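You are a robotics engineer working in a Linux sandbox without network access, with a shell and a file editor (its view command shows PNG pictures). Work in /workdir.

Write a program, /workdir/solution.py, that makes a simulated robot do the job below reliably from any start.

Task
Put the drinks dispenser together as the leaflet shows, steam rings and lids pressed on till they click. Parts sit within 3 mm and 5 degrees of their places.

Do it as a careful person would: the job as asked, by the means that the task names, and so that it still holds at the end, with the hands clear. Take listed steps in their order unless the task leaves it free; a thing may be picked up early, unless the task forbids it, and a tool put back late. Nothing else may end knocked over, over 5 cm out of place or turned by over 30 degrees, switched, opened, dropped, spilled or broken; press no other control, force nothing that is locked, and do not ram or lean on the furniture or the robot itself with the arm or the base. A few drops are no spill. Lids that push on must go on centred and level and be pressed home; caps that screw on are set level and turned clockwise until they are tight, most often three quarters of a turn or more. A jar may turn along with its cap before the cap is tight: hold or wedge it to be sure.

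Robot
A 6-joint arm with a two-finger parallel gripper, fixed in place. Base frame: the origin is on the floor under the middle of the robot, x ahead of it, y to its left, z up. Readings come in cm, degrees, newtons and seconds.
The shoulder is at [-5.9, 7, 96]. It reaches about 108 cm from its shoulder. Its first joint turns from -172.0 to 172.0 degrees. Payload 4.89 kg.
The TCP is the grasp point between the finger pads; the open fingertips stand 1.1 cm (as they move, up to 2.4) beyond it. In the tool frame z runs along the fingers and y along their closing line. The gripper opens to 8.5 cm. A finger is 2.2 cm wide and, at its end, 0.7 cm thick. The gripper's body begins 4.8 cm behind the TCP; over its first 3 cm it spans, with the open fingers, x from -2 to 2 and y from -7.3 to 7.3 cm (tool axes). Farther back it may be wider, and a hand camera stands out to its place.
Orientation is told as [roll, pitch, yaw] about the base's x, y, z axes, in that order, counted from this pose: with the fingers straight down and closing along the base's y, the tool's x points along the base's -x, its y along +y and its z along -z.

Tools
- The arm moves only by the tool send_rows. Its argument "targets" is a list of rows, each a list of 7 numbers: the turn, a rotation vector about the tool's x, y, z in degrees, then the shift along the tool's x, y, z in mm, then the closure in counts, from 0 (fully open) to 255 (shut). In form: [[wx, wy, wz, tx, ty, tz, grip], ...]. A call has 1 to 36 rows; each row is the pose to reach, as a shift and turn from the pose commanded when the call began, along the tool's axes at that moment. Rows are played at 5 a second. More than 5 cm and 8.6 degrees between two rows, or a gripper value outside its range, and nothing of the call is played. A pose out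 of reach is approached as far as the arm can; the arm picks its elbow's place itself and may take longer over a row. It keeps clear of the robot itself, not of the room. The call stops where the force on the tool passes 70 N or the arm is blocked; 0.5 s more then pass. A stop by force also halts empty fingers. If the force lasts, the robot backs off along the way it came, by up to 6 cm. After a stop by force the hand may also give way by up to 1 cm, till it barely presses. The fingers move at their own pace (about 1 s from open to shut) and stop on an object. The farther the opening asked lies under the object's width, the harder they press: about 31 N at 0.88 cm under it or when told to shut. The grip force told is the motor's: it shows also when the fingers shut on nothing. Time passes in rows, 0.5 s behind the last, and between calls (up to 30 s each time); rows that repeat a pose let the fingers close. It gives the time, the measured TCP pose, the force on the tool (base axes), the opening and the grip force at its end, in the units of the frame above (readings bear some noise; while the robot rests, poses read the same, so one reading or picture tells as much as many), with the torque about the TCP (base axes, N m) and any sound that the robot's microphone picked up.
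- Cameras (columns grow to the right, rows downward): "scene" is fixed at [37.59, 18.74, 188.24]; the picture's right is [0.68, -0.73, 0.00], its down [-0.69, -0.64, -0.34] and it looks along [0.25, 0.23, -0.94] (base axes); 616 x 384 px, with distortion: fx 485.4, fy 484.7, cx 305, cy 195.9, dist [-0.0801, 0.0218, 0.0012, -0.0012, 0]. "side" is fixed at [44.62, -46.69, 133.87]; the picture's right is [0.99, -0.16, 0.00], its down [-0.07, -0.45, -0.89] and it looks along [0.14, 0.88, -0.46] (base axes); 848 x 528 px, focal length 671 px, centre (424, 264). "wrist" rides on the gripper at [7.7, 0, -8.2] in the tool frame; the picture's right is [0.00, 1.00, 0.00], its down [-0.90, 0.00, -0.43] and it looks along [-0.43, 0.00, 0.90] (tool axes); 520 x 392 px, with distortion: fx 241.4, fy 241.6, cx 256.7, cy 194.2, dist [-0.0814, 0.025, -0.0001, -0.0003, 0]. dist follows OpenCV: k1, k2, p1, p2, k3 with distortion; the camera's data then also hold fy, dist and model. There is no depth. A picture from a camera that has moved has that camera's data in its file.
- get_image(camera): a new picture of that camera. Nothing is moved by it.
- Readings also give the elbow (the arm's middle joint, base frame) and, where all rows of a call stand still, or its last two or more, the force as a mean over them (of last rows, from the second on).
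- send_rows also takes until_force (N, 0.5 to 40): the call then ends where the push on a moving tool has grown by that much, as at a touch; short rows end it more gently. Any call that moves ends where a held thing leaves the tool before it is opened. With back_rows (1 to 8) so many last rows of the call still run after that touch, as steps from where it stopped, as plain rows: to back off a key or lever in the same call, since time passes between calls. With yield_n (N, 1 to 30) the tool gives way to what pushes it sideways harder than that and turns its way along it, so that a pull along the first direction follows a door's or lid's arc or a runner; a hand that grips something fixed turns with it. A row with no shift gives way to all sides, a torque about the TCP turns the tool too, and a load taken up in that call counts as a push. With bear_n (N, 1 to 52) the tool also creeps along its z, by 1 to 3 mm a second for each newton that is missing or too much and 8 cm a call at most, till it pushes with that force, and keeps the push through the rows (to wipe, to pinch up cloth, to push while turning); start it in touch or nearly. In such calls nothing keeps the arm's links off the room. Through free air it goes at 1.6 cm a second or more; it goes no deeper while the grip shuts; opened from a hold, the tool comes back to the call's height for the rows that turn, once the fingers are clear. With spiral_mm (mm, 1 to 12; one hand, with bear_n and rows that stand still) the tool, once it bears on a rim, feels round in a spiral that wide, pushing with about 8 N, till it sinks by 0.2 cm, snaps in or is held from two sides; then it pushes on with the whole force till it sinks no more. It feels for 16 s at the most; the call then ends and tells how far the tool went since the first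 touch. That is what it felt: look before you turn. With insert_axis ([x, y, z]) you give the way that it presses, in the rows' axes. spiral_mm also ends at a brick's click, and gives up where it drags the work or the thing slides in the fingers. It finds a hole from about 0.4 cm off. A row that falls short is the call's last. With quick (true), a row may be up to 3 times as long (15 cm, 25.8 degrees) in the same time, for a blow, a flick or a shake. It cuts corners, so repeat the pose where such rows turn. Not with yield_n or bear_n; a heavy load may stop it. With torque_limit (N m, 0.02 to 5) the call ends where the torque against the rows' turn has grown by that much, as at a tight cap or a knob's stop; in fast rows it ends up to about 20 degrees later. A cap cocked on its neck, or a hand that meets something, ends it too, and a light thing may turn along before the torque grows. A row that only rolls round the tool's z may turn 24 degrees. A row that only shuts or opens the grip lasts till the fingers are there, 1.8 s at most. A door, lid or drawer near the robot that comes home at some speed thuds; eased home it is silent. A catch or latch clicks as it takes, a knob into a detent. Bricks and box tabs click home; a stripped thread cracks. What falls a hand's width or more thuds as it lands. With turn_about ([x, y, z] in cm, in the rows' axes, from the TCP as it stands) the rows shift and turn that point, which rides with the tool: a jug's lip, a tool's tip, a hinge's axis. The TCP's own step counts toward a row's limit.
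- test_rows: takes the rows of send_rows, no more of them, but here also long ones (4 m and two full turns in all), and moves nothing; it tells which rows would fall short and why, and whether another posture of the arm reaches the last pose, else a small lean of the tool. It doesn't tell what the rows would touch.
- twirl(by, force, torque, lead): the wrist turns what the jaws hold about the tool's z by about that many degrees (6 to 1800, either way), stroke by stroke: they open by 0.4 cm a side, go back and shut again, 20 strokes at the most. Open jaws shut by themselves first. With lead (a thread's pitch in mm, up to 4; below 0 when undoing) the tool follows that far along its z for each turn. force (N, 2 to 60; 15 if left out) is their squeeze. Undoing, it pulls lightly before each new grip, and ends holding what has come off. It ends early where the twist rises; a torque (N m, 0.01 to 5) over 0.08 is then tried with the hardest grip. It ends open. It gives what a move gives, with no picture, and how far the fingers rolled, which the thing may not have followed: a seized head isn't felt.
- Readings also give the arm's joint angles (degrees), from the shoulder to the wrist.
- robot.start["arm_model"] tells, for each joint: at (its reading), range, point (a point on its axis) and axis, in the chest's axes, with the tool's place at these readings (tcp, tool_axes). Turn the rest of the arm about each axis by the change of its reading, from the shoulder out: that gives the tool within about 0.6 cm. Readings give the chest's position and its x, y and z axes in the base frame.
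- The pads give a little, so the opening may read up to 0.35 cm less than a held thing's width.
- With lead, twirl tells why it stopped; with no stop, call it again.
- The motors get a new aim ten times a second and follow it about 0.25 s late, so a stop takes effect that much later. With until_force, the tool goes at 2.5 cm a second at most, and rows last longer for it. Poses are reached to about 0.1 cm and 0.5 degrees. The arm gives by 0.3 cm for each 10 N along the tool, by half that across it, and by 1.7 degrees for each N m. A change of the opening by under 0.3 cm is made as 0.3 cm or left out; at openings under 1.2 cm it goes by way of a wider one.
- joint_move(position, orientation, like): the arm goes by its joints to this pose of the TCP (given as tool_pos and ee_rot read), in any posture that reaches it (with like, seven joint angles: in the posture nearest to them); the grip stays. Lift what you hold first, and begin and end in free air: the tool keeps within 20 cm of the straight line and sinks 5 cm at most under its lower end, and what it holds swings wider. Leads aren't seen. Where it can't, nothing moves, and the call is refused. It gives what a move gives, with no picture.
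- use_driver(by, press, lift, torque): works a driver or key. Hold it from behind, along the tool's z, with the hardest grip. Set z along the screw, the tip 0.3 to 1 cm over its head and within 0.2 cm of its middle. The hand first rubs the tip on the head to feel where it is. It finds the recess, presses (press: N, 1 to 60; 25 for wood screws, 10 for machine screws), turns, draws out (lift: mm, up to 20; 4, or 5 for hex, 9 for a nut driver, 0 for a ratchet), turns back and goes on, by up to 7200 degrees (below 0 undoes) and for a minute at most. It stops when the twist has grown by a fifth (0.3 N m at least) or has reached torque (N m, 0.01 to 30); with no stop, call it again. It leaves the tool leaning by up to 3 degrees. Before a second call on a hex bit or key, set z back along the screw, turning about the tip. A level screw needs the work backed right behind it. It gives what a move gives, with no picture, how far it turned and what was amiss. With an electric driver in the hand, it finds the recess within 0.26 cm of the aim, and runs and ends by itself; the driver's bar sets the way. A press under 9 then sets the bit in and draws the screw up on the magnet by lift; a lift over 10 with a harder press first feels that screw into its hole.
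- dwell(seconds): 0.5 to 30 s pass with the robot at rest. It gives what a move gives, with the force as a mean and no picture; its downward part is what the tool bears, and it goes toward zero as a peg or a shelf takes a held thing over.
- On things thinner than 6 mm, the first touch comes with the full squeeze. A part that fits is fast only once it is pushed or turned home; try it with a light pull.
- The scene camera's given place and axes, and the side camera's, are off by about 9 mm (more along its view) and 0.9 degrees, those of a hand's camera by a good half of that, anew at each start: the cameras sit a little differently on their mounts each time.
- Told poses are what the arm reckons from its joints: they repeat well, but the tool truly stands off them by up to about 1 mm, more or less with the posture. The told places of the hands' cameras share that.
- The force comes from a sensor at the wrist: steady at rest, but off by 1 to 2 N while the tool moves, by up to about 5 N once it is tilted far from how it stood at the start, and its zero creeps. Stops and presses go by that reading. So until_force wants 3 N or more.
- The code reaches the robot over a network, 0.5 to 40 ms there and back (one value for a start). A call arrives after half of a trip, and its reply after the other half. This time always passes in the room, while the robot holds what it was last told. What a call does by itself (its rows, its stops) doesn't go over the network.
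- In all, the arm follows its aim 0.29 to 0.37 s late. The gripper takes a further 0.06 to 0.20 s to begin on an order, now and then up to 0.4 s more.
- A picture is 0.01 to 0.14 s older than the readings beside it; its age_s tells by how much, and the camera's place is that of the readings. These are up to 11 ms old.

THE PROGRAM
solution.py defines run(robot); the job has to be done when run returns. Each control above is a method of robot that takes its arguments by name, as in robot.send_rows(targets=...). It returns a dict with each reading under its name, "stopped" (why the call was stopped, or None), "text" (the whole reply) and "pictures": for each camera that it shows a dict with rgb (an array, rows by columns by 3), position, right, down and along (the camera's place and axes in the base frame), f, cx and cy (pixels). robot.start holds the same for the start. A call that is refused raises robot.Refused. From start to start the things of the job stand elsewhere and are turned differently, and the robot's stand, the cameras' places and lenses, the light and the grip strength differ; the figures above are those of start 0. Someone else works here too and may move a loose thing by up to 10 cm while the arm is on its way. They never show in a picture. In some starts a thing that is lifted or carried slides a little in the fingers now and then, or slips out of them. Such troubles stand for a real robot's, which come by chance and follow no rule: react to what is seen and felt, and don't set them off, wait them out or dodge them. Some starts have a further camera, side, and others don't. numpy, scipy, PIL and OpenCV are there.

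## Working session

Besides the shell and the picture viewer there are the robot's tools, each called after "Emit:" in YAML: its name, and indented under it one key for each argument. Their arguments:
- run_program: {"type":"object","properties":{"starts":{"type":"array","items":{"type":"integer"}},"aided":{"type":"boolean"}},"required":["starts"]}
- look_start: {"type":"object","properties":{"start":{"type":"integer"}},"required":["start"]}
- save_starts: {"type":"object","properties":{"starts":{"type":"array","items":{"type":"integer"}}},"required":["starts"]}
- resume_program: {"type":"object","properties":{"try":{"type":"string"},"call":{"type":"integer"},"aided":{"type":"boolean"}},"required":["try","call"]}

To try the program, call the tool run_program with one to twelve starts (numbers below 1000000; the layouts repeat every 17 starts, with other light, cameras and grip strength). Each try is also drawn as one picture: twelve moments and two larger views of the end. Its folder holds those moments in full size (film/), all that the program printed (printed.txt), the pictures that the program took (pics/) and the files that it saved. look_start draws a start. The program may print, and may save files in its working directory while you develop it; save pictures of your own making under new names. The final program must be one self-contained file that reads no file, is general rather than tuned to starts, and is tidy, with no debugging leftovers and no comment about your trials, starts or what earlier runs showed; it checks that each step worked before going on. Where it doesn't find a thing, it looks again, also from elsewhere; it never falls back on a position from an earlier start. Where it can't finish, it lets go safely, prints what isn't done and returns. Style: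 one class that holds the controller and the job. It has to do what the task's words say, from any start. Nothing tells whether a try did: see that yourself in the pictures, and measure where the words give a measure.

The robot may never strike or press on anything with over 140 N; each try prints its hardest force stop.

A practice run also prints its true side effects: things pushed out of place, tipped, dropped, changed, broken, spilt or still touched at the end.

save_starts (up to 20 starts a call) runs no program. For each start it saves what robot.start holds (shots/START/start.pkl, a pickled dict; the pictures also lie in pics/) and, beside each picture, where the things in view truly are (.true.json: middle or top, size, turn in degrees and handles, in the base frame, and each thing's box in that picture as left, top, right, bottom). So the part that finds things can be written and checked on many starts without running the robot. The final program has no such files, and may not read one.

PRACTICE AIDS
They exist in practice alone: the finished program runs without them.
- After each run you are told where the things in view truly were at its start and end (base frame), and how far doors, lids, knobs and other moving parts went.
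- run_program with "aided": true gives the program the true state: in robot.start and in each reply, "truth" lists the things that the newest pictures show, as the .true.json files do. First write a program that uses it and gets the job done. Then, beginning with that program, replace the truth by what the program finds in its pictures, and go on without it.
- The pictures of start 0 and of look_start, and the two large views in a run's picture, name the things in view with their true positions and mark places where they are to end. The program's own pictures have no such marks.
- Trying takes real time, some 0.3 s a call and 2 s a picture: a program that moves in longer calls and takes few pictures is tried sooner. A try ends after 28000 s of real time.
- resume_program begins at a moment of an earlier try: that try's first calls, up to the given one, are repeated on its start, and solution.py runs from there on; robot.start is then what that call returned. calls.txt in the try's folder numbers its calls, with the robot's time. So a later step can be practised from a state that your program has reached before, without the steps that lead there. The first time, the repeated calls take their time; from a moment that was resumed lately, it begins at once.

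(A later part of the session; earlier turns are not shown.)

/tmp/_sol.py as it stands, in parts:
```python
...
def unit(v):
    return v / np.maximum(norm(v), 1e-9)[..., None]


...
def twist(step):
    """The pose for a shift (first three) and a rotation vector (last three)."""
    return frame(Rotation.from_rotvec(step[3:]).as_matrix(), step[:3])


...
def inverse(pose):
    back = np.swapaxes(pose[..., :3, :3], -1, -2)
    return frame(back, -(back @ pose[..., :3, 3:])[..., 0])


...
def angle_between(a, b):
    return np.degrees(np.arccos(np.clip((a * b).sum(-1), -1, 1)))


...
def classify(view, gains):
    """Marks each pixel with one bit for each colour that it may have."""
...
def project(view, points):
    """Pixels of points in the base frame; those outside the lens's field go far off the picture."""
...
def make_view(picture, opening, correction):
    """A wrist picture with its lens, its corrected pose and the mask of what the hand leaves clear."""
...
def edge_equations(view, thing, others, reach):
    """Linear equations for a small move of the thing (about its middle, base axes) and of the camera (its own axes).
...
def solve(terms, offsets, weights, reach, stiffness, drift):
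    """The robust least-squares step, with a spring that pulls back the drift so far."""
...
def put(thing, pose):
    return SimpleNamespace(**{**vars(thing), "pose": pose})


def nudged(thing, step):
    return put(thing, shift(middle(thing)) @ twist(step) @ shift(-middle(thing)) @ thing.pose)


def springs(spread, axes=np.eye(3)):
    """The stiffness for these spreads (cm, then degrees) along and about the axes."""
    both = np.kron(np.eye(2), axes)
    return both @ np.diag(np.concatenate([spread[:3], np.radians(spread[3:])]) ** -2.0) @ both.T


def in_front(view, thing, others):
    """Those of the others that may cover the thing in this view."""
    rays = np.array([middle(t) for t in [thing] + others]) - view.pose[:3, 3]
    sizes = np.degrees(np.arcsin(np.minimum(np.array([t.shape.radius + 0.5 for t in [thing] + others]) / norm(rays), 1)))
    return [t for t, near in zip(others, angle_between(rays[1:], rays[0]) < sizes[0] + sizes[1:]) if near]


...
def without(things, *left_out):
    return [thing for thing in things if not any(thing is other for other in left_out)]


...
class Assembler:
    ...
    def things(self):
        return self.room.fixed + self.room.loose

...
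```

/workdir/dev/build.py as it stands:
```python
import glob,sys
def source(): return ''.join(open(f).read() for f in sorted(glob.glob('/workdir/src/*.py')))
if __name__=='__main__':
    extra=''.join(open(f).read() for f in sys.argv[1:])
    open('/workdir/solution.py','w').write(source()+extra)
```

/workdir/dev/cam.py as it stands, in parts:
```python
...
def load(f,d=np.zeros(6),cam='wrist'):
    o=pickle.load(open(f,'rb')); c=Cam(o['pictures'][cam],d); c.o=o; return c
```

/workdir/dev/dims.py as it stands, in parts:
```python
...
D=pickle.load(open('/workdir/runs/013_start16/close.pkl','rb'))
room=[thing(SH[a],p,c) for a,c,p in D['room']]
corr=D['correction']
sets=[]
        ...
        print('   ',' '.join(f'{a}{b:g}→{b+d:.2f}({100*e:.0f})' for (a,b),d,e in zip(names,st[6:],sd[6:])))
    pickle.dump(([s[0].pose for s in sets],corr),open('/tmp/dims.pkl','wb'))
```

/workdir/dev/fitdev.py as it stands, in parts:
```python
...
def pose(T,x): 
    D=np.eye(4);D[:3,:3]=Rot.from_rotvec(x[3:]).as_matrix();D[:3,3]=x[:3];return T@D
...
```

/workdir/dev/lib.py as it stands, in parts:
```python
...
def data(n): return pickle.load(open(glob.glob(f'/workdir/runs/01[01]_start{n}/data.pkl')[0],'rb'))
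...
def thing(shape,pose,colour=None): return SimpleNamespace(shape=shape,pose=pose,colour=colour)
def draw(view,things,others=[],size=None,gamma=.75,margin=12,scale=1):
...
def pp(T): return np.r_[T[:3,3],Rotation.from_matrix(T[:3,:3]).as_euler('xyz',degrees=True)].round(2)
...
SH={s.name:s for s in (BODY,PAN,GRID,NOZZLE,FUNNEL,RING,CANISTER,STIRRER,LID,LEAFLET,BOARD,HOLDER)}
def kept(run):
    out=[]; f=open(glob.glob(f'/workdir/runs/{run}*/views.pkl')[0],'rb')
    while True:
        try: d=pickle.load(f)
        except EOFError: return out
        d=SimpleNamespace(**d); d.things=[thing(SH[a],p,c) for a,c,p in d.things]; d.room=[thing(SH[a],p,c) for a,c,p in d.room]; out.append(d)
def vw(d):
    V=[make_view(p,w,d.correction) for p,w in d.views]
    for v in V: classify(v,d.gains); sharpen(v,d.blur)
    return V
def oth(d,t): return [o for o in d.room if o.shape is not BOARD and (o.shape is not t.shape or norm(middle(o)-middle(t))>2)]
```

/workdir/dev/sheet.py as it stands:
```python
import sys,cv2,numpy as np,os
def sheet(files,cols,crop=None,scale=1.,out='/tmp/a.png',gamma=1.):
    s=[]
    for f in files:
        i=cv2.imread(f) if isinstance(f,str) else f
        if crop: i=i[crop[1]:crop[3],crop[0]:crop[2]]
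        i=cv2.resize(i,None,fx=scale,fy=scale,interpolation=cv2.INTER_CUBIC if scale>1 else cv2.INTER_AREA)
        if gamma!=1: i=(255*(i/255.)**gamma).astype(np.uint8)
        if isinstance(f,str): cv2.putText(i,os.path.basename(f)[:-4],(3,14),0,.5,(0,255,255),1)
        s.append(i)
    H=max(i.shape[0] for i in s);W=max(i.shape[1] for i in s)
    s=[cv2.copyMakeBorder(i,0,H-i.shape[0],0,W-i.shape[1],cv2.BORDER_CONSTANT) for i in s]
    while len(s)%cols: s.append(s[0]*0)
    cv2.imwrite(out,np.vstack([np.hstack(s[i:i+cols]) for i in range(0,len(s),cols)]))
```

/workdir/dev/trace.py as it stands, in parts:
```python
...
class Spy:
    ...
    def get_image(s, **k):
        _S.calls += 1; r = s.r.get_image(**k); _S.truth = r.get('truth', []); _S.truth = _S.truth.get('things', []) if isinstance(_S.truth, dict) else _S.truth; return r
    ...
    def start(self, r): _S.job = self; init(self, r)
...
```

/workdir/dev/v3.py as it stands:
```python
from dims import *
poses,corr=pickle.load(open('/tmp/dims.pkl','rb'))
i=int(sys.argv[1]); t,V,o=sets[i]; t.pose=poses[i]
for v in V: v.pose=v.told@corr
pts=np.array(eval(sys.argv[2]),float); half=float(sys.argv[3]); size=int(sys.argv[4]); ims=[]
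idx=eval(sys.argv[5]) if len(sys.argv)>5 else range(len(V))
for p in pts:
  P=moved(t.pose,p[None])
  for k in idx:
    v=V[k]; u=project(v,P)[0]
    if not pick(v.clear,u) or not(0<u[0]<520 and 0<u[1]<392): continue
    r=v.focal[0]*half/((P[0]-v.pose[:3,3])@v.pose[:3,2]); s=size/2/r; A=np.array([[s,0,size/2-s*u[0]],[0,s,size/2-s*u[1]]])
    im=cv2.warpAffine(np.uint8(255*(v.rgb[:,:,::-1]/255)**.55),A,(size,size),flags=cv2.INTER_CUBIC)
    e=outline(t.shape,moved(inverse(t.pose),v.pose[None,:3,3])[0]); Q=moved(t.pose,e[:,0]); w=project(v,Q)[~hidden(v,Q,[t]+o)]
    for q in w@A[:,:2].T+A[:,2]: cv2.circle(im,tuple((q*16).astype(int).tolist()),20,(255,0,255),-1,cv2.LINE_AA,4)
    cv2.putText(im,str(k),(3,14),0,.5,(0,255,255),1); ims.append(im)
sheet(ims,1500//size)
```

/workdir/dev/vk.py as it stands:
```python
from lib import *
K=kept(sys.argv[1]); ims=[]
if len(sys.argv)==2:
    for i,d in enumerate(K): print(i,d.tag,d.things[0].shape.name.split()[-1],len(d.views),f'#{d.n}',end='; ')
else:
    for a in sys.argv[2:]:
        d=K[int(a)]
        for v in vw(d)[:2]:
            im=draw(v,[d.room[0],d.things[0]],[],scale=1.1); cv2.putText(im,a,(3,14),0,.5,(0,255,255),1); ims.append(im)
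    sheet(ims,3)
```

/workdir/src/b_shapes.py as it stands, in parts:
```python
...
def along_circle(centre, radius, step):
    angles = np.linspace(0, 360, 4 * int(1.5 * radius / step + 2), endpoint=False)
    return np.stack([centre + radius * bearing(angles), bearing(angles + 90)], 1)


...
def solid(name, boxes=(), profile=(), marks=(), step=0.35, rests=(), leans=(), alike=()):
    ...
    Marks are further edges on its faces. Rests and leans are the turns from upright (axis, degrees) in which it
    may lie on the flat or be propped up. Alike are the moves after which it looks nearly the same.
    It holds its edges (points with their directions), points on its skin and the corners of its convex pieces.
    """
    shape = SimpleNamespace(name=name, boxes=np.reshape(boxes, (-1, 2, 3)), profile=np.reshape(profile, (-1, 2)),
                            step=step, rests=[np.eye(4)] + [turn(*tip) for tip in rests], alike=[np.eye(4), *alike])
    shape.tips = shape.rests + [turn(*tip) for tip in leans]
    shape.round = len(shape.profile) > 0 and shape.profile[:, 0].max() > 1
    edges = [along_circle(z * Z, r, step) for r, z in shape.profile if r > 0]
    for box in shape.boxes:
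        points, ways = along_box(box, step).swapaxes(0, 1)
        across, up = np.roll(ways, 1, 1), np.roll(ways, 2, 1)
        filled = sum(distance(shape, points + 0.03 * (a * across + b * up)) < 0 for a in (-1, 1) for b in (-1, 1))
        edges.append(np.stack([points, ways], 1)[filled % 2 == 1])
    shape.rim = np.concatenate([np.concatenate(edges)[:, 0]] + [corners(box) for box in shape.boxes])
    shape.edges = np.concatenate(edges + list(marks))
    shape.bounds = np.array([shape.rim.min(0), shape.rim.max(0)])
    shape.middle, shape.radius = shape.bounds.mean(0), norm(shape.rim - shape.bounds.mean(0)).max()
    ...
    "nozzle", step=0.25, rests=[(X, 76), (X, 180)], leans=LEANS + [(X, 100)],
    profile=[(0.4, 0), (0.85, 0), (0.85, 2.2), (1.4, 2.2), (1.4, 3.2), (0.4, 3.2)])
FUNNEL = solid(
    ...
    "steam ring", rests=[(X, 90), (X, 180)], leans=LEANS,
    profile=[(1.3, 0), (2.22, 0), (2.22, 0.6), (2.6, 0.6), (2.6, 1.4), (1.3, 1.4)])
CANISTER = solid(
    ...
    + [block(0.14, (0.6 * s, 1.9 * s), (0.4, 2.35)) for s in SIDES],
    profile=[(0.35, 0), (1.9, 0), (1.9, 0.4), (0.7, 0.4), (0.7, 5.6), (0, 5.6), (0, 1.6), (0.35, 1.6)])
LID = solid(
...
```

View /tmp/a.png

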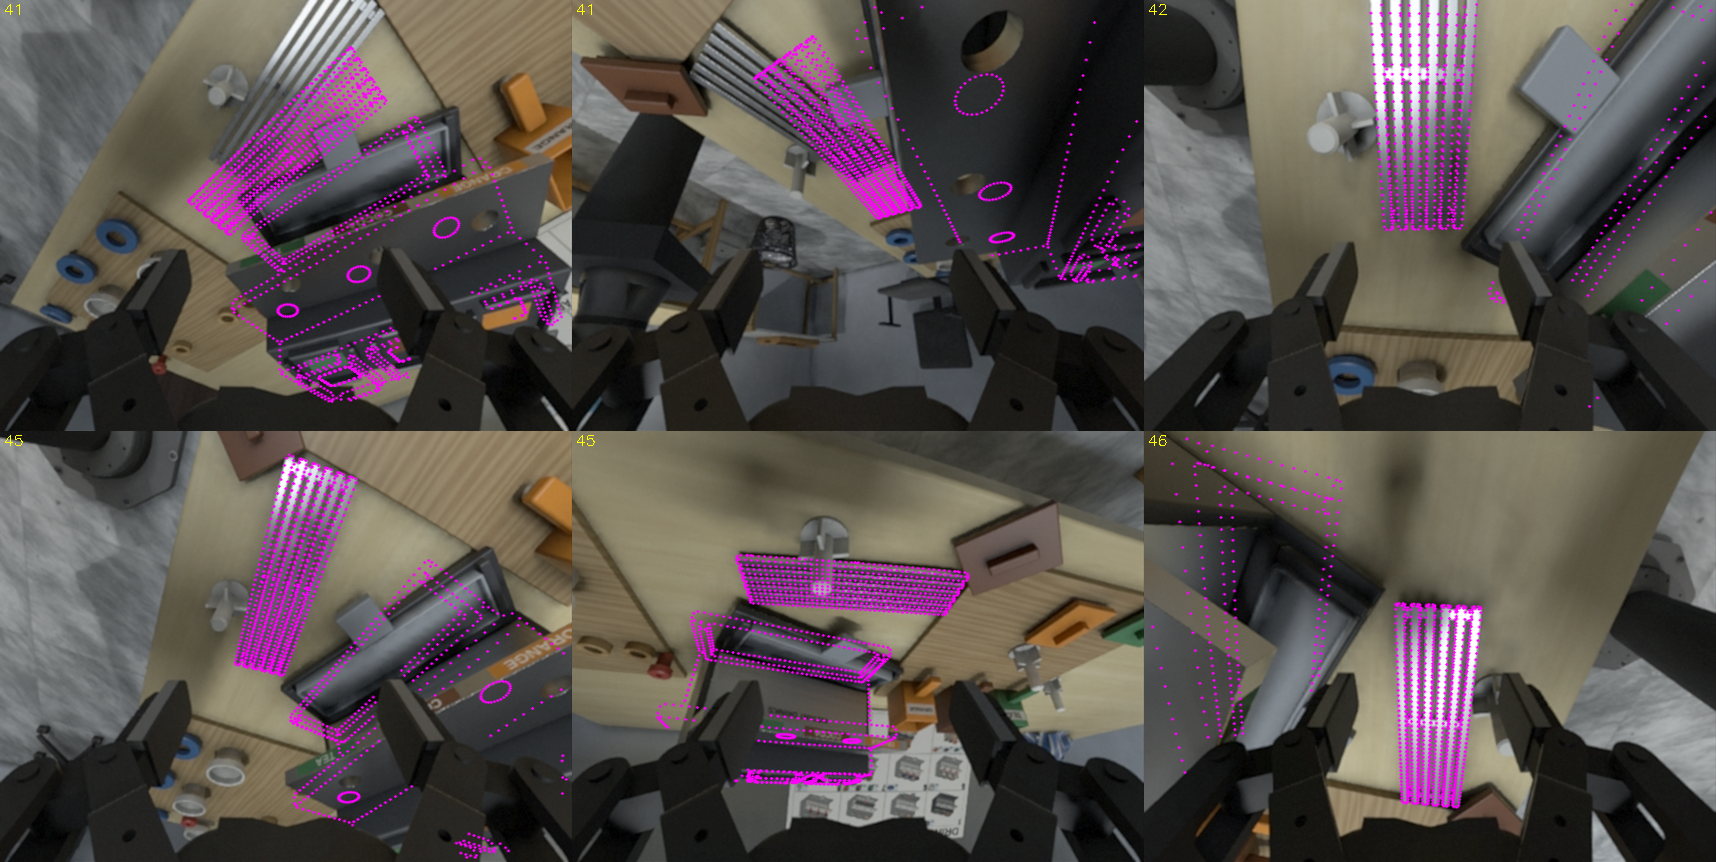

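```bash
cd /workdir; sed -n 176,187p runs/014_start14/calls.txt; cat > solution.py <<'E'
import cv2,numpy as np
def run(robot):
    print({k:robot.start[k] for k in ('t','ft_force','moment','gripper_width','gripper_force')})
    for i in range(3):
        robot.get_image(camera='wrist')
        r=robot.dwell(seconds=3); print({k:r[k] for k in ('t','ft_force','moment','gripper_width','gripper_force')})
E
```

```text
176 284.7 s send_rows
177 285.7 s send_rows
178 286.6 s send_rows
179 287.6 s send_rows
180 289.2 s send_rows
181 290.9 s send_rows
182 295.1 s send_rows
183 295.9 s send_rows
184 296.9 s send_rows
185 297.8 s send_rows
186 298.8 s send_rows
187 298.8 s get_image
```

Emit:
resume_program:
  try: "014_start14"
  call: 181

```text
start 14: the program ran to its end; ended at 302 s after 6 calls; force stops 0; side effects: machine grid is still touched; picture: runs/015_start14/film.png
truly, at the start (base frame, cm): drinks dispenser body middle [57.6, 50.3, 81.9], turned -51.0 degrees; drip pan middle [81.9, 30.3, 75.7], turned -45.0 degrees; drip grid middle [73.7, 23.5, 75.5], turned -45.0 degrees; red nozzle middle [69.4, 38.7, 76.6], turned -120.0 degrees; mixing funnel middle [62.5, 25.0, 76.7], turned -45.0 degrees; orange canister middle [44.5, 65.1, 78.3], turned -45.0 degrees; powder stirrer middle [24.0, 80.0, 76.8], turned 141.0 degrees; red nozzle middle [89.8, 16.8, 75.6], turned -122.0 degrees; mixing funnel middle [68.9, 18.7, 76.7], turned -45.0 degrees; cocoa canister middle [38.2, 71.4, 78.3], turned -45.0 degrees; powder stirrer middle [28.2, 62.4, 77.8], turned -137.0 degrees; red nozzle middle [74.9, 11.1, 76.6], turned 48.0 degrees; mixing funnel middle [81.6, 8.6, 75.7], turned -107.0 degrees; tea canister middle [31.8, 77.8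, 78.3], turned -45.0 degrees; powder stirrer middle [40.8, 36.8, 76.8], turned 64.0 degrees; steam ring middle [57.7, 20.2, 75.7], turned -45.0 degrees
truly, at the end (base frame, cm): drinks dispenser body middle [57.6, 50.3, 81.9], turned -51.0 degrees; drip pan middle [52.1, 45.7, 75.9], turned -51.0 degrees; drip grid middle [53.2, 46.3, 88.2], turned -51.0 degrees; red nozzle middle [69.4, 38.7, 76.6], turned -120.0 degrees; mixing funnel middle [62.5, 25.0, 76.7], turned -45.0 degrees; orange canister middle [44.5, 65.1, 78.3], turned -45.0 degrees; powder stirrer middle [24.0, 80.0, 76.8], turned 141.0 degrees; red nozzle middle [89.8, 16.8, 75.6], turned -122.0 degrees; mixing funnel middle [69.4, 14.8, 76.7], turned -44.0 degrees; cocoa canister middle [38.2, 71.4, 78.3], turned -45.0 degrees; powder stirrer middle [28.2, 62.4, 77.8], turned -137.0 degrees; red nozzle middle [74.9, 11.1, 76.6], turned 48.0 degrees; mixing funnel middle [81.6, 8.6, 75.7], turned -107.0 degrees; tea canister middle [31.8, 77.8, 78.3], turned -45.0 degrees; powder stirrer middle [40.8, 36.8, 76.8], turned 64.0 degrees; steam ring middle [57.7, 20.2, 75.7], turned -45.0 degrees
{'t': 290.9, 'ft_force': [1.5, -1.5, -2.0], 'moment': [0.15, 0.14, -0.04], 'gripper_width': 5.59, 'gripper_force': 33.7}
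{'t': 294.4, 'ft_force': [1.6, -1.7, -1.7], 'moment': [0.19, 0.16, -0.04], 'gripper_width': 5.59, 'gripper_force': 33.8}
{'t': 298.0, 'ft_force': [1.4, -1.6, -1.6], 'moment': [0.19, 0.15, -0.04], 'gripper_width': 5.59, 'gripper_force': 34.1}
{'t': 301.5, 'ft_force': [1.4, -1.9, -1.6], 'moment': [0.22, 0.14, -0.06], 'gripper_width': 5.59, 'gripper_force': 34.0}
```

```bash
cd /workdir/dev; ls ../runs/015_start14/pics; python - <<'E'
from sheet import sheet
import glob
sheet(sorted(glob.glob('/workdir/runs/015_start14/pics/*wrist.png'))[-3:],3,scale=1.,gamma=.7)
E
```

```text
211_wrist.json
211_wrist.png
214_wrist.json
214_wrist.png
216_wrist.json
216_wrist.png
```

View /tmp/a.png

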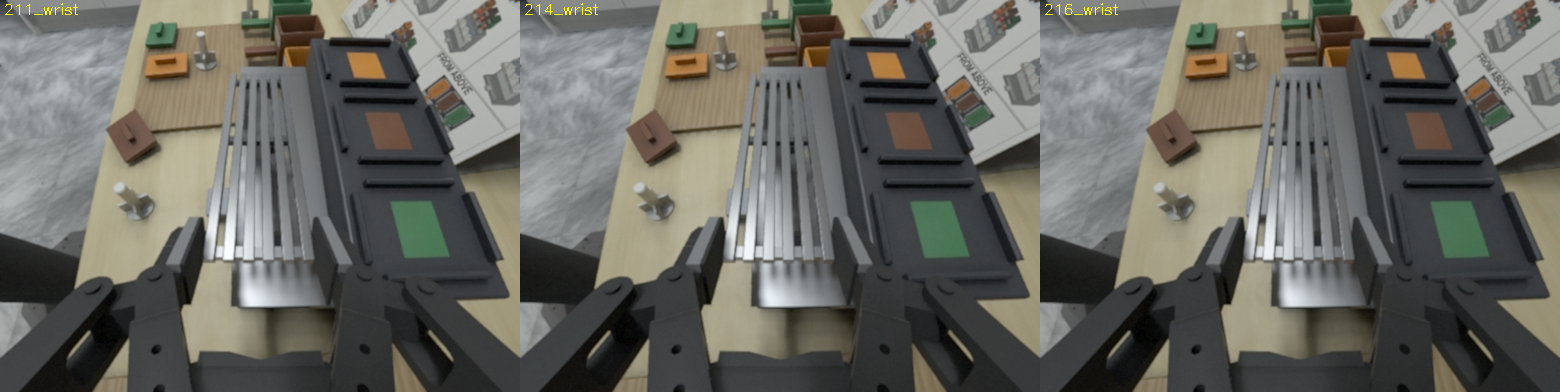

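```bash
cd /workdir/dev; python vk.py 014_start16 | tail -c 300; cat > vz.py <<'E'
from lib import *
K=kept(sys.argv[1]); ims=[]
for a in sys.argv[2:]:
    d=K[int(a)]
    for v in vw(d)[:2]:
        t=d.things[0]; im=draw(v,[t],[] if d.tag=='hold' else oth(d,t),size=420,margin=40,gamma=.6); cv2.putText(im,a,(3,14),0,.5,(0,255,255),1); ims.append(im)
        if d.tag=='hold':
            t=put(t,d.tool@d.before); ims.append(draw(v,[t],[],size=420,margin=40,gamma=.6))
sheet(ims,4)
E
python - <<'E'
from lib import *
K=kept('014_start16'); print([(i,d.tag,d.things[0].shape.name) for i,d in enumerate(K)][-8:])
E
python vz.py 014_start16 -2 -3 -1 -7
```

```text
refit grid 1 #9; 20 hold grid 1 #10; 21 refit lid 2 #10; 22 refit grid 2 #10; 23 refit grid 1 #11; 24 hold grid 1 #12; 25 refit grid 1 #13; 26 refit nozzle 2 #15; 27 refit nozzle 6 #17; 28 refit funnel 2 #17; 29 refit nozzle 2 #17; 30 refit nozzle 1 #18; 31 hold nozzle 1 #19; 32 refit nozzle 1 #20; [(25, 'refit', 'drip grid'), (26, 'refit', 'nozzle'), (27, 'refit', 'nozzle'), (28, 'refit', 'funnel'), (29, 'refit', 'nozzle'), (30, 'refit', 'nozzle'), (31, 'hold', 'nozzle'), (32, 'refit', 'nozzle')]
```

View /tmp/a.png

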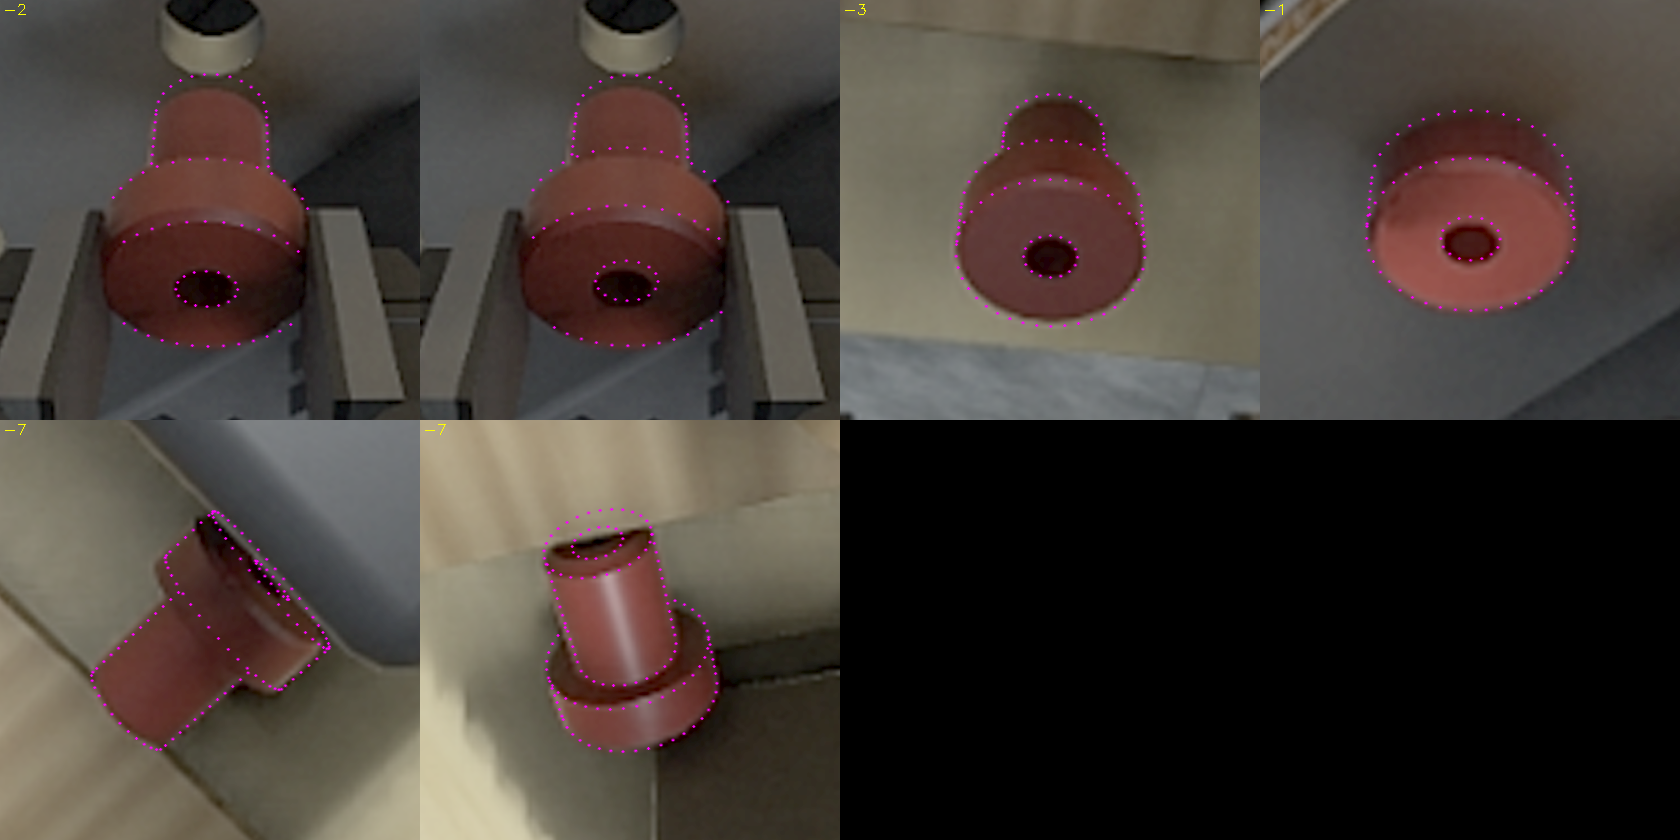

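```bash
cd /workdir/dev; cat > vf.py <<'E'
from lib import *
import json
run=sys.argv[1]; P=np.array(eval(sys.argv[2]),float); ims=[]
for f in sorted(glob.glob(f'/workdir/runs/{run}/pics/*wrist.png')):
    p=json.load(open(f[:-4]+'.json')); p['rgb']=cv2.imread(f)[:,:,::-1]; v=make_view(p,8.5,np.eye(4)); u=project(v,P[None])[0]
    if not(0<u[0]<520 and 0<u[1]<392): continue
    r=v.focal[0]*9/((P-v.pose[:3,3])@v.pose[:3,2]); s=85/r; A=np.array([[s,0,85-s*u[0]],[0,s,85-s*u[1]]])
    im=cv2.warpAffine(np.uint8(255*(v.rgb[:,:,::-1]/255)**.7),A,(170,170)); cv2.circle(im,(85,85),3,(255,0,255),-1); cv2.putText(im,f.split('/')[-1][:3],(3,14),0,.5,(0,255,255),1); ims.append(im)
sheet(ims[-27:],9)
E
python vf.py 014_start14 "(68.9,18.7,78)"; ls ../runs/014_start14/pics/*wrist.png | xargs -n1 basename | cut -c1-3 | tr '\n' ' '; grep -n get_image ../runs/014_start14/calls.txt | cut -d' ' -f1 | cut -d: -f2 | tr '\n' ' '
```

```text
000 002 005 007 009 012 014 016 019 021 023 026 028 031 033 035 038 040 043 045 048 050 059 076 090 106 110 112 114 117 124 140 154 157 159 167 183 190 193 201 216 221 224 231 238 240 247 2 4 6 8 10 12 14 16 18 20 22 24 26 28 30 32 34 36 38 40 42 49 63 75 89 92 94 96 98 105 119 131 134 136 143 157 164 166 173 187 192 194 201 207 209 216 
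```

View /tmp/a.png

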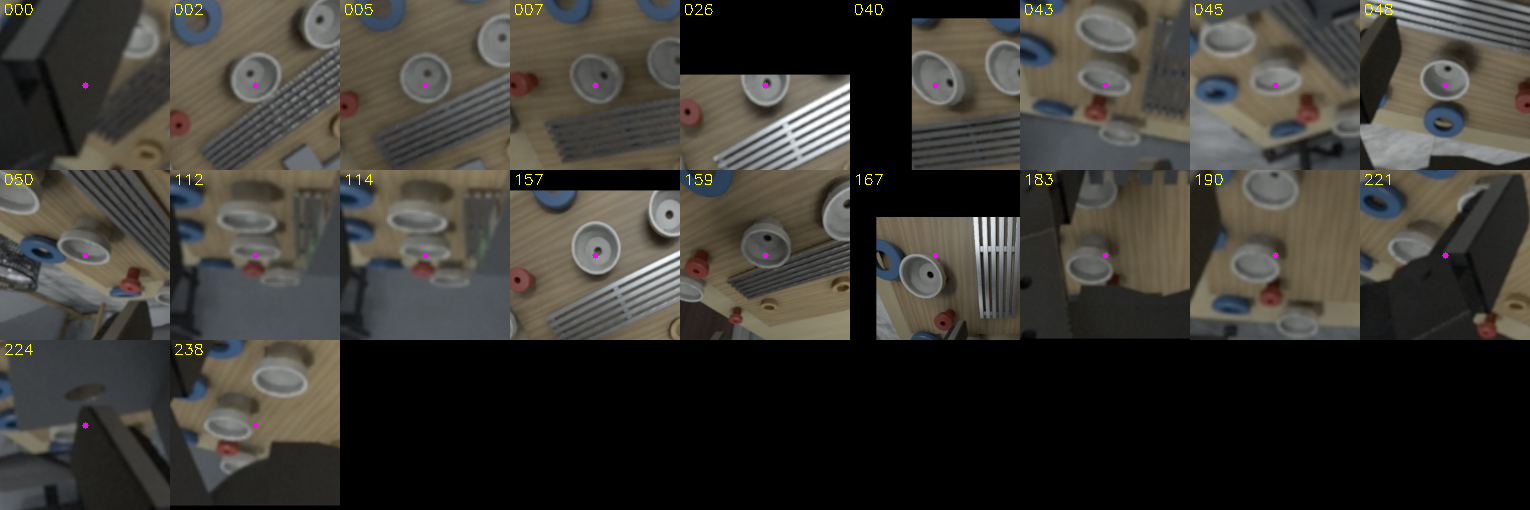

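```bash
cd /workdir; python - <<'E'
p='src/b_shapes.py'; s=open(p).read()
def R(a,b):
    global s
    assert a in s,a
    s=s.replace(a,b)
R("""    edges = [along_circle(z * Z, r, step) for r, z in shape.profile if r > 0]
""","""    sides = unit(np.roll(shape.profile, -1, 0) - shape.profile)
    bends = angle_between(sides, np.roll(sides, 1, 0))
    edges = [along_circle(z * Z, r, step) for r, z in shape.profile[bends > 25] if r > 0]
""")
R("profile=[(0.4, 0), (0.85, 0), (0.85, 2.2), (1.4, 2.2), (1.4, 3.2), (0.4, 3.2)])",
  "profile=[(0.4, 0), (0.8, 0.06), (0.85, 0.25), (0.85, 2.2), (1.35, 2.25), (1.4, 2.45), (1.4, 2.95), (1.35, 3.15), (0.4, 3.2)])")
R("(0.7, 0.4), (0.7, 5.6), (0, 5.6), (0, 1.6), (0.35, 1.6)]","(0.7, 0.4), (0.7, 5.4), (0.64, 5.63), (0, 5.7), (0, 1.6), (0.35, 1.6)]")
open(p,'w').write(s)
E
cd dev; python dims.py nozzle stirrer ring funnel | grep -A1 -E "^(nozzle|stirrer|steam|funnel)"
cat > c1.py <<'E'
from dims import *
poses,ref=pickle.load(open('/tmp/dims.pkl','rb'))
d=data(16); mk=lambda P:[make_view(p,8.5,D['correction']) for p in P]
Vc,Vs,Vn=mk(d['calib']),mk(d['survey']),sets[8][1]
for v in Vc+Vs: classify(v,D['gains'])
K=[thing(SH[a],p,c) for a,c,p in D['room'] if a not in ('board','holder','leaflet')]
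def joint(things,V,corr):
    things=list(things)
    for v in V: v.pose=v.told@corr
    for reach in (5,4,3,2,1.5,1.5):
        R=[]
        for i,t in enumerate(things):
            o=without(things,t)
            for v in V:
                r=edge_equations(v,t,in_front(v,t,o),reach); A=np.zeros((len(r),6*len(things)+6)); A[:,6*i:6*i+6]=r[:,:6]; A[:,-6:]=r[:,6:12]; R.append(np.c_[A,r[:,12:]])
        R=np.concatenate(R); S=np.diag(np.concatenate([np.diag(springs((1,1,1,.02,.02,10)))]*len(things)+[np.diag(springs((1,)*6))]))
        st=solve(R[:,:-2],R[:,-2],R[:,-1],reach,S,np.zeros(len(S))); corr=corr@twist(st[-6:])
        things=[nudged(t,st[6*i:6*i+6]) for i,t in enumerate(things)]
        for v in V: v.pose=v.told@corr
    return corr
print('ref',pp(ref))
for name,T,V in (('calib',K[:1],Vc),('calib+survey',K[:1],Vc+Vs),('near16',K[:1],Vn[:16]),('near25',K[:1],Vn),('calib+near8',K[:1],Vc+Vn[:16:2]),('calib+near4+survey',K[:1],Vc+Vn[:16:4]+Vs),('all calib',K,Vc),('all calib+survey',K,Vc+Vs),('all +near4',K,Vc+Vs+Vn[:16:4])):
    t0=time.time(); print(f'{name:20}',pp(inverse(ref)@joint(T,V,D['correction'])),f'{time.time()-t0:.1f}s')
for i in range(8):
    print(f'{sets[i][0].shape.name:20}',pp(inverse(ref)@joint([sets[i][0]],sets[i][1],D['correction'])))
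E
python c1.py
```

```text
nozzle [96.    8.52 74.05 -0.   -0.01  7.75] m0.48 6
    r0.4→0.39(2) r0.8→0.83(7) r0.85→0.87(4) r1.35→1.40(1) r1.4→1.39(3) z0→-0.00(15) z0.06→0.09(12) z2.25→2.22(6) z3.15→3.11(3) z3.2→3.22(4)
funnel [73.2  21.46 75.01  0.   -0.01 15.21] m0.63 6
    r0.5→0.50(2) r1.5→1.50(3) r1.8→1.80(3) r2.3→2.30(2) r2.6→2.59(1) z0→0.02(8) z1→1.07(7) z1.3→1.31(4) z2.4→2.39(3) z3.4→3.39(2)
steam ring [74.75 10.27 74.91 -0.    0.    2.23] m0.58 6
    r1.3→1.31(2) r2.22→2.21(14) r2.6→2.60(1) z0→0.02(11) z0.6→0.66(7) z1.4→1.39(3)
--
stirrer [40.96 59.99 75.05 -0.01 -0.01 44.92] m0.60 6
    r0.64→0.69(2) r0.7→0.71(2) r1.9→1.89(2) x0.14→0.13(2) x1.9→1.88(3) y0.14→0.13(2) y1.9→1.89(3) z0→-0.00(8) z0.4→0.38(4) z2.35→2.37(4) z5.63→5.56(4)
ref [ 0.38  0.39  0.65  0.2  -0.14  0.11]
calib                [-0.06 -0.04  0.01 -0.07  0.23 -0.09] 0.2s
calib+survey         [-0.   -0.01  0.01  0.    0.06  0.07] 0.4s
near16               [-0.   -0.01  0.01 -0.    0.    0.01] 0.4s
near25               [ 0.01 -0.    0.01 -0.   -0.02 -0.01] 0.5s
calib+near8          [-0.05 -0.02 -0.01 -0.03  0.13  0.06] 0.4s
calib+near4+survey   [-0.02 -0.02 -0.   -0.01  0.09  0.08] 0.4s
all calib            [-0.04 -0.02 -0.   -0.03  0.23 -0.25] 2.3s
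all calib+survey     [ 0.02 -0.02  0.01 -0.03  0.04  0.07] 6.1s
all +near4           [-0.   -0.02  0.01 -0.03  0.05  0.08] 7.0s
drip pan             [-0.27  0.24 -0.04  0.29  0.88 -0.48]
drip grid            [-0.03  0.06 -0.03  0.06  0.08  0.18]
nozzle               [-0.03  0.1   0.48  0.85  0.09 -0.19]
funnel               [ 0.01  0.06 -0.02  0.26 -0.1   0.14]
steam ring           [-0.06 -0.11 -0.03 -0.38  0.28 -0.29]
canister             [-0.    0.03 -0.04  0.08  0.    0.15]
stirrer              [-0.2  -0.03 -0.03 -0.06  0.91 -0.78]
lid                  [-0.13  0.04 -0.05  0.13  0.48 -0.14]
```

```bash
cd /workdir; python - <<'E'
p='src/b_shapes.py'; s=open(p).read()
def R(a,b):
    global s
    assert a in s,a
    s=s.replace(a,b)
R("""    sides = unit(np.roll(shape.profile, -1, 0) - shape.profile)
    bends = angle_between(sides, np.roll(sides, 1, 0))
    edges = [along_circle(z * Z, r, step) for r, z in shape.profile[bends > 25] if r > 0]
""","""    edges = [along_circle(z * Z, r, step) for r, z in shape.profile if r > 0]
""")
R("profile=[(0.4, 0), (0.8, 0.06), (0.85, 0.25), (0.85, 2.2), (1.35, 2.25), (1.4, 2.45), (1.4, 2.95), (1.35, 3.15), (0.4, 3.2)])",
  "profile=[(0.39, 0), (0.84, 0.12), (0.85, 2.2), (1.39, 2.26), (1.39, 3.13), (0.39, 3.2)])")
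R("(0.7, 0.4), (0.7, 5.4), (0.64, 5.63), (0, 5.7), (0, 1.6), (0.35, 1.6)]","(0.7, 0.4), (0.7, 5.57), (0, 5.7), (0, 1.6), (0.35, 1.6)]")
R("(2.22, 0.6), (2.6, 0.6)","(2.22, 0.62), (2.6, 0.62)")
open(p,'w').write(s)
E
cd dev; python dims.py nozzle stirrer | grep -A1 -E "^(nozzle|stirrer)"; python v3.py 2 "[(0,0,1.6)]" 2.3 300; cp /tmp/a.png /tmp/b.png;  python v3.py 4 "[(0,0,.7)]" 3.3 300; python -c "
import cv2,numpy as np
cv2.imwrite('/tmp/a.png',np.vstack([cv2.imread('/tmp/b.png')[:300],cv2.imread('/tmp/a.png')[:300]]))"
```

```text
nozzle [96.02  8.51 74.03  0.    0.    7.37] m0.68 6
    r0.39→0.39(2) r0.84→0.87(4) r1.39→1.40(1) z0→-0.00(15) z0.12→0.16(9) z2.26→2.23(6) z3.13→3.12(3) z3.2→3.23(4)
--
stirrer [40.96 59.99 75.04 -0.   -0.01 44.9 ] m0.61 6
    r0.7→0.70(1) r1.9→1.89(2) x0.14→0.13(2) x1.9→1.88(3) y0.14→0.13(2) y1.9→1.89(3) z-0→0.00(8) z0.4→0.38(4) z2.35→2.37(4) z5.57→5.55(4)
```

View /tmp/a.png

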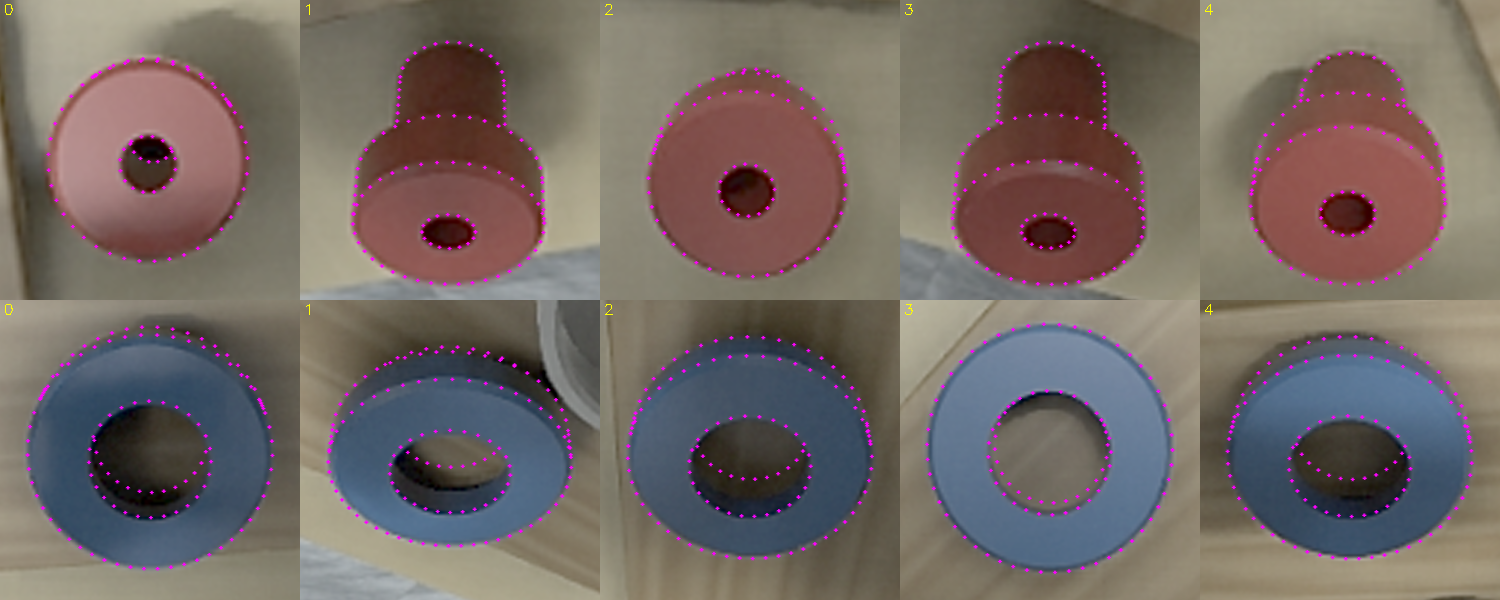

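```bash
cd /workdir; python - <<'E'
p='src/b_shapes.py'; s=open(p).read()
def R(a,b):
    global s
    assert a in s,a
    s=s.replace(a,b)
R("profile=[(1.3, 0), (2.22, 0), (2.22, 0.62), (2.6, 0.62), (2.6, 1.4), (1.3, 1.4)])","profile=[(1.92, 0), (2.22, 0), (2.22, 0.6), (2.6, 0.64), (2.6, 1.33), (1.31, 1.38), (1.31, 0.6), (1.92, 0.6)])")
open(p,'w').write(s)
E
cd dev; python dims.py ring | grep -A1 -E "^(steam)"; cat p1.py par.sh p4.py
```

```text
steam ring [74.75 10.27 74.97 -0.    0.    1.36] m0.65 6
    r1.31→1.30(1) r1.92→1.91(13) r2.22→2.21(13) r2.6→2.60(1) z0→0.00(12) z0.6→0.65(11) z0.64→0.65(7) z1.33→1.30(3) z1.38→1.44(3)
from t11 import *
import os
def W(n):
    f=f'known/room{n}.pkl'; K=known_of(n)
    if not os.path.exists(f): pickle.dump(SimpleNamespace(table=find_table(prep(n),K[0]),shoulder=np.array([6,0,96.])),open(f,'wb'))
    R=pickle.load(open(f,'rb')); R.body=K[0]; R.fixed=[t for t in K if t.shape in (BODY,LEAFLET,BOARD)]; R.loose=without(K,*R.fixed)
    for t in K:
        if t.shape is GRID: t.pose=[x for x in true_things(n) if x.shape is GRID][0].pose
    g=[t for t in K if t.shape is GRID][0]; b=min([t for t in K if t.shape is BOARD],key=lambda t:norm(middle(t)-middle(g))); b.pose=g.pose@shift(0,-.2,-1)
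    H=[thing(HOLDER,b.pose@shift(p),'board') for p in HOLDER_PLACES]; R.fixed+=H; K+=H
    return R,K
def tp(R,T):
    q=posture(T,R.shoulder); return f'l{angle_between(T[:3,2],-Z):.0f}'+(f's{stretch(q):.0f}' if stretch(q)>78 else '')
def do(R,part,way):
    out=''
    for k in range(6):
        m=choose_move(R,part,way); fx,lo=without(R.fixed,part),without(R.loose,part)
        if m is None:
            a=grip_costs(R,part.shape,rising(part.pose),PICK_PLAY,fx,lo).min()
            return out+'FAIL'+('pick' if not np.isfinite(a) else '')
        if m.blockers: out+='['+m.blockers[0].shape.name[:4]+do(R,m.blockers[0],None)+']'; continue
        load=moved(inverse(m.grip),some(part.shape.rim,120))
        r=route(R,rising(part.pose)[0]@m.grip,m.way[0]@m.grip,m.width,fx+lo,load)
        out+=f'{m.cost:.0f}'+(f"({tp(R,part.pose@m.grip)}>{tp(R,m.way[-1]@m.grip)})" if m.cost>6 else '')+('' if r else 'NOROUTE')+('' if m.final else f'P{norm(m.way[-1][:2,3]-(6,0)):.0f};')
        part.pose=m.way[-1]
        if m.final or way is None: return out
    return out+'LOOP'
if __name__=='__main__':
  for n in map(int,sys.argv[1:]):
    R,K=W(n); body=K[0]; t00=time.time(); S=leaflet_steps(FLAVOURS); out=f'work{working_cost(R,body.pose,[S[i] for i in (0,1,11,13)]):.0f}'
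    m=body_move(R,S)
    if m:
        for b in m.blockers: out+='['+b.shape.name[:4]+do(R,b,None)+']'
        out+=f' BODY{pp(inverse(body.pose)@m.way[-1])[[0,1,5]]}{tp(R,body.pose@m.grip)}'; body.pose=m.way[-1]
    for st in S:
        cands=[t for t in R.loose if t.shape is st.shape and t.colour==st.colour]
        if not cands: out+=f' {st.shape.name}:NONE'; continue
        part=cands[0]; o=do(R,part,body.pose@st.way); out+=f' {st.shape.name.split()[-1][:3]}:'+o if len(o)>1 or o>'3' else ''
        R.loose=without(R.loose,part)
        if st.shape is GRID: out+=f'push{grip_costs(R,GRID_PUSH,body.pose@st.home@frame(place=[(0,0,0),(0,-3,0)]),0,R.fixed,R.loose).min():.0f}'
        part.pose=body.pose@st.home; R.fixed.append(part)
    print(n,f'{time.time()-t00:.0f}s',out,flush=True)
export OMP_NUM_THREADS=1 OPENBLAS_NUM_THREADS=1; (python $1 0 1 2 3 4 5 6 7 8 > /tmp/o1 2>&1 &  python $1 9 10 11 12 13 14 15 16 > /tmp/o2 2>&1; wait); cat /tmp/o1 /tmp/o2
from p1 import *
import os
COL=dict(grey=(120,120,120),white=(255,255,255),blue=(255,80,0),brown=(40,60,110),red=(0,0,255),orange=(0,150,255),green=(0,200,0),board=(70,130,170),paper=(230,230,230))
def top(R,K,S=5,balls=(),title=''):
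    b=K[0].pose[:3,3]; a=np.degrees(np.arctan2(b[1],b[0]-6)); L=[t for t in K if t.shape is LEAFLET]; a=heading(L[0].pose)+90 if L else a
    F=turn(Z,90-a)@shift(-6,0,0); c=moved(F,b[None])[0]; w,h=int(130*S),int(70*S)
    def px(P): P=moved(F,P); return np.int32(np.c_[(P[:,0]-c[0]+80)*S,(c[1]+35-P[:,1])*S])
    im=np.zeros((h,w,3),np.uint8); g=lattice((*R.table.low,74),(*R.table.high,74),.6/S); u=px(g[inset(R.table,g)>0]); u=u[(u>=0).all(1)&(u<(w,h)).all(1)]; im[u[:,1],u[:,0]]=(150,200,210)
    for t in sorted(K,key=lambda t:(t.shape is not BOARD,middle(t)[2])):
        for p in sorted(t.shape.pieces,key=lambda p:p[:,2].max()):
            H=cv2.convexHull(px(moved(t.pose,p))); cv2.fillConvexPoly(im,H,COL.get(t.colour or 'grey')); 
            if not t.shape.round: cv2.polylines(im,[H],True,(30,30,30))
    for r in (60,80,92): cv2.polylines(im,[px(R.shoulder+r*bearing(np.arange(361)))],False,(200,0,200))
    cv2.putText(im,title,(3,16),0,.6,(0,0,255),2); return im
def why(R,shape,way,play,others,classes=None):
    out=[]
    for c in classes or range(len(shape.grips)):
        for s in range(len(shape.spins)):
            T=way@shape.grips[c,s]; T=np.concatenate([T,T[-1:]@frame(place=np.outer((-1,-2.5,-6),Z))])
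            if angle_between(T[0,:3,2],-Z)>66: continue
            q=posture(T,R.shoulder); aw=awkwardness(R,T).max()
            g=[('table',clearance(R,T,shape.widths[c]+play,[]).min())]+[(t.shape.name,clearance(R,T,shape.widths[c]+play,[t]).min()) for t in others if norm(middle(t)-way[-1,:3,3])<40]
            g=[(a,round(float(b),2)) for a,b in g if b<.06 and (a=='table' or g[0][1]>b)]
            out.append((sum(.5-b for a,b in g)+max(0,stretch(q).max()-81.4)/3+(not np.isfinite(aw))*.3,c,s,f'st{stretch(q).max():.0f} bend{np.degrees(q[-1,4]):.0f} slope{np.degrees(q[-1,3]):.0f} roll{np.degrees(q[-1,5]):.0f}',g))
    for o in sorted(out)[:3]: print('   ',*o[1:])
```

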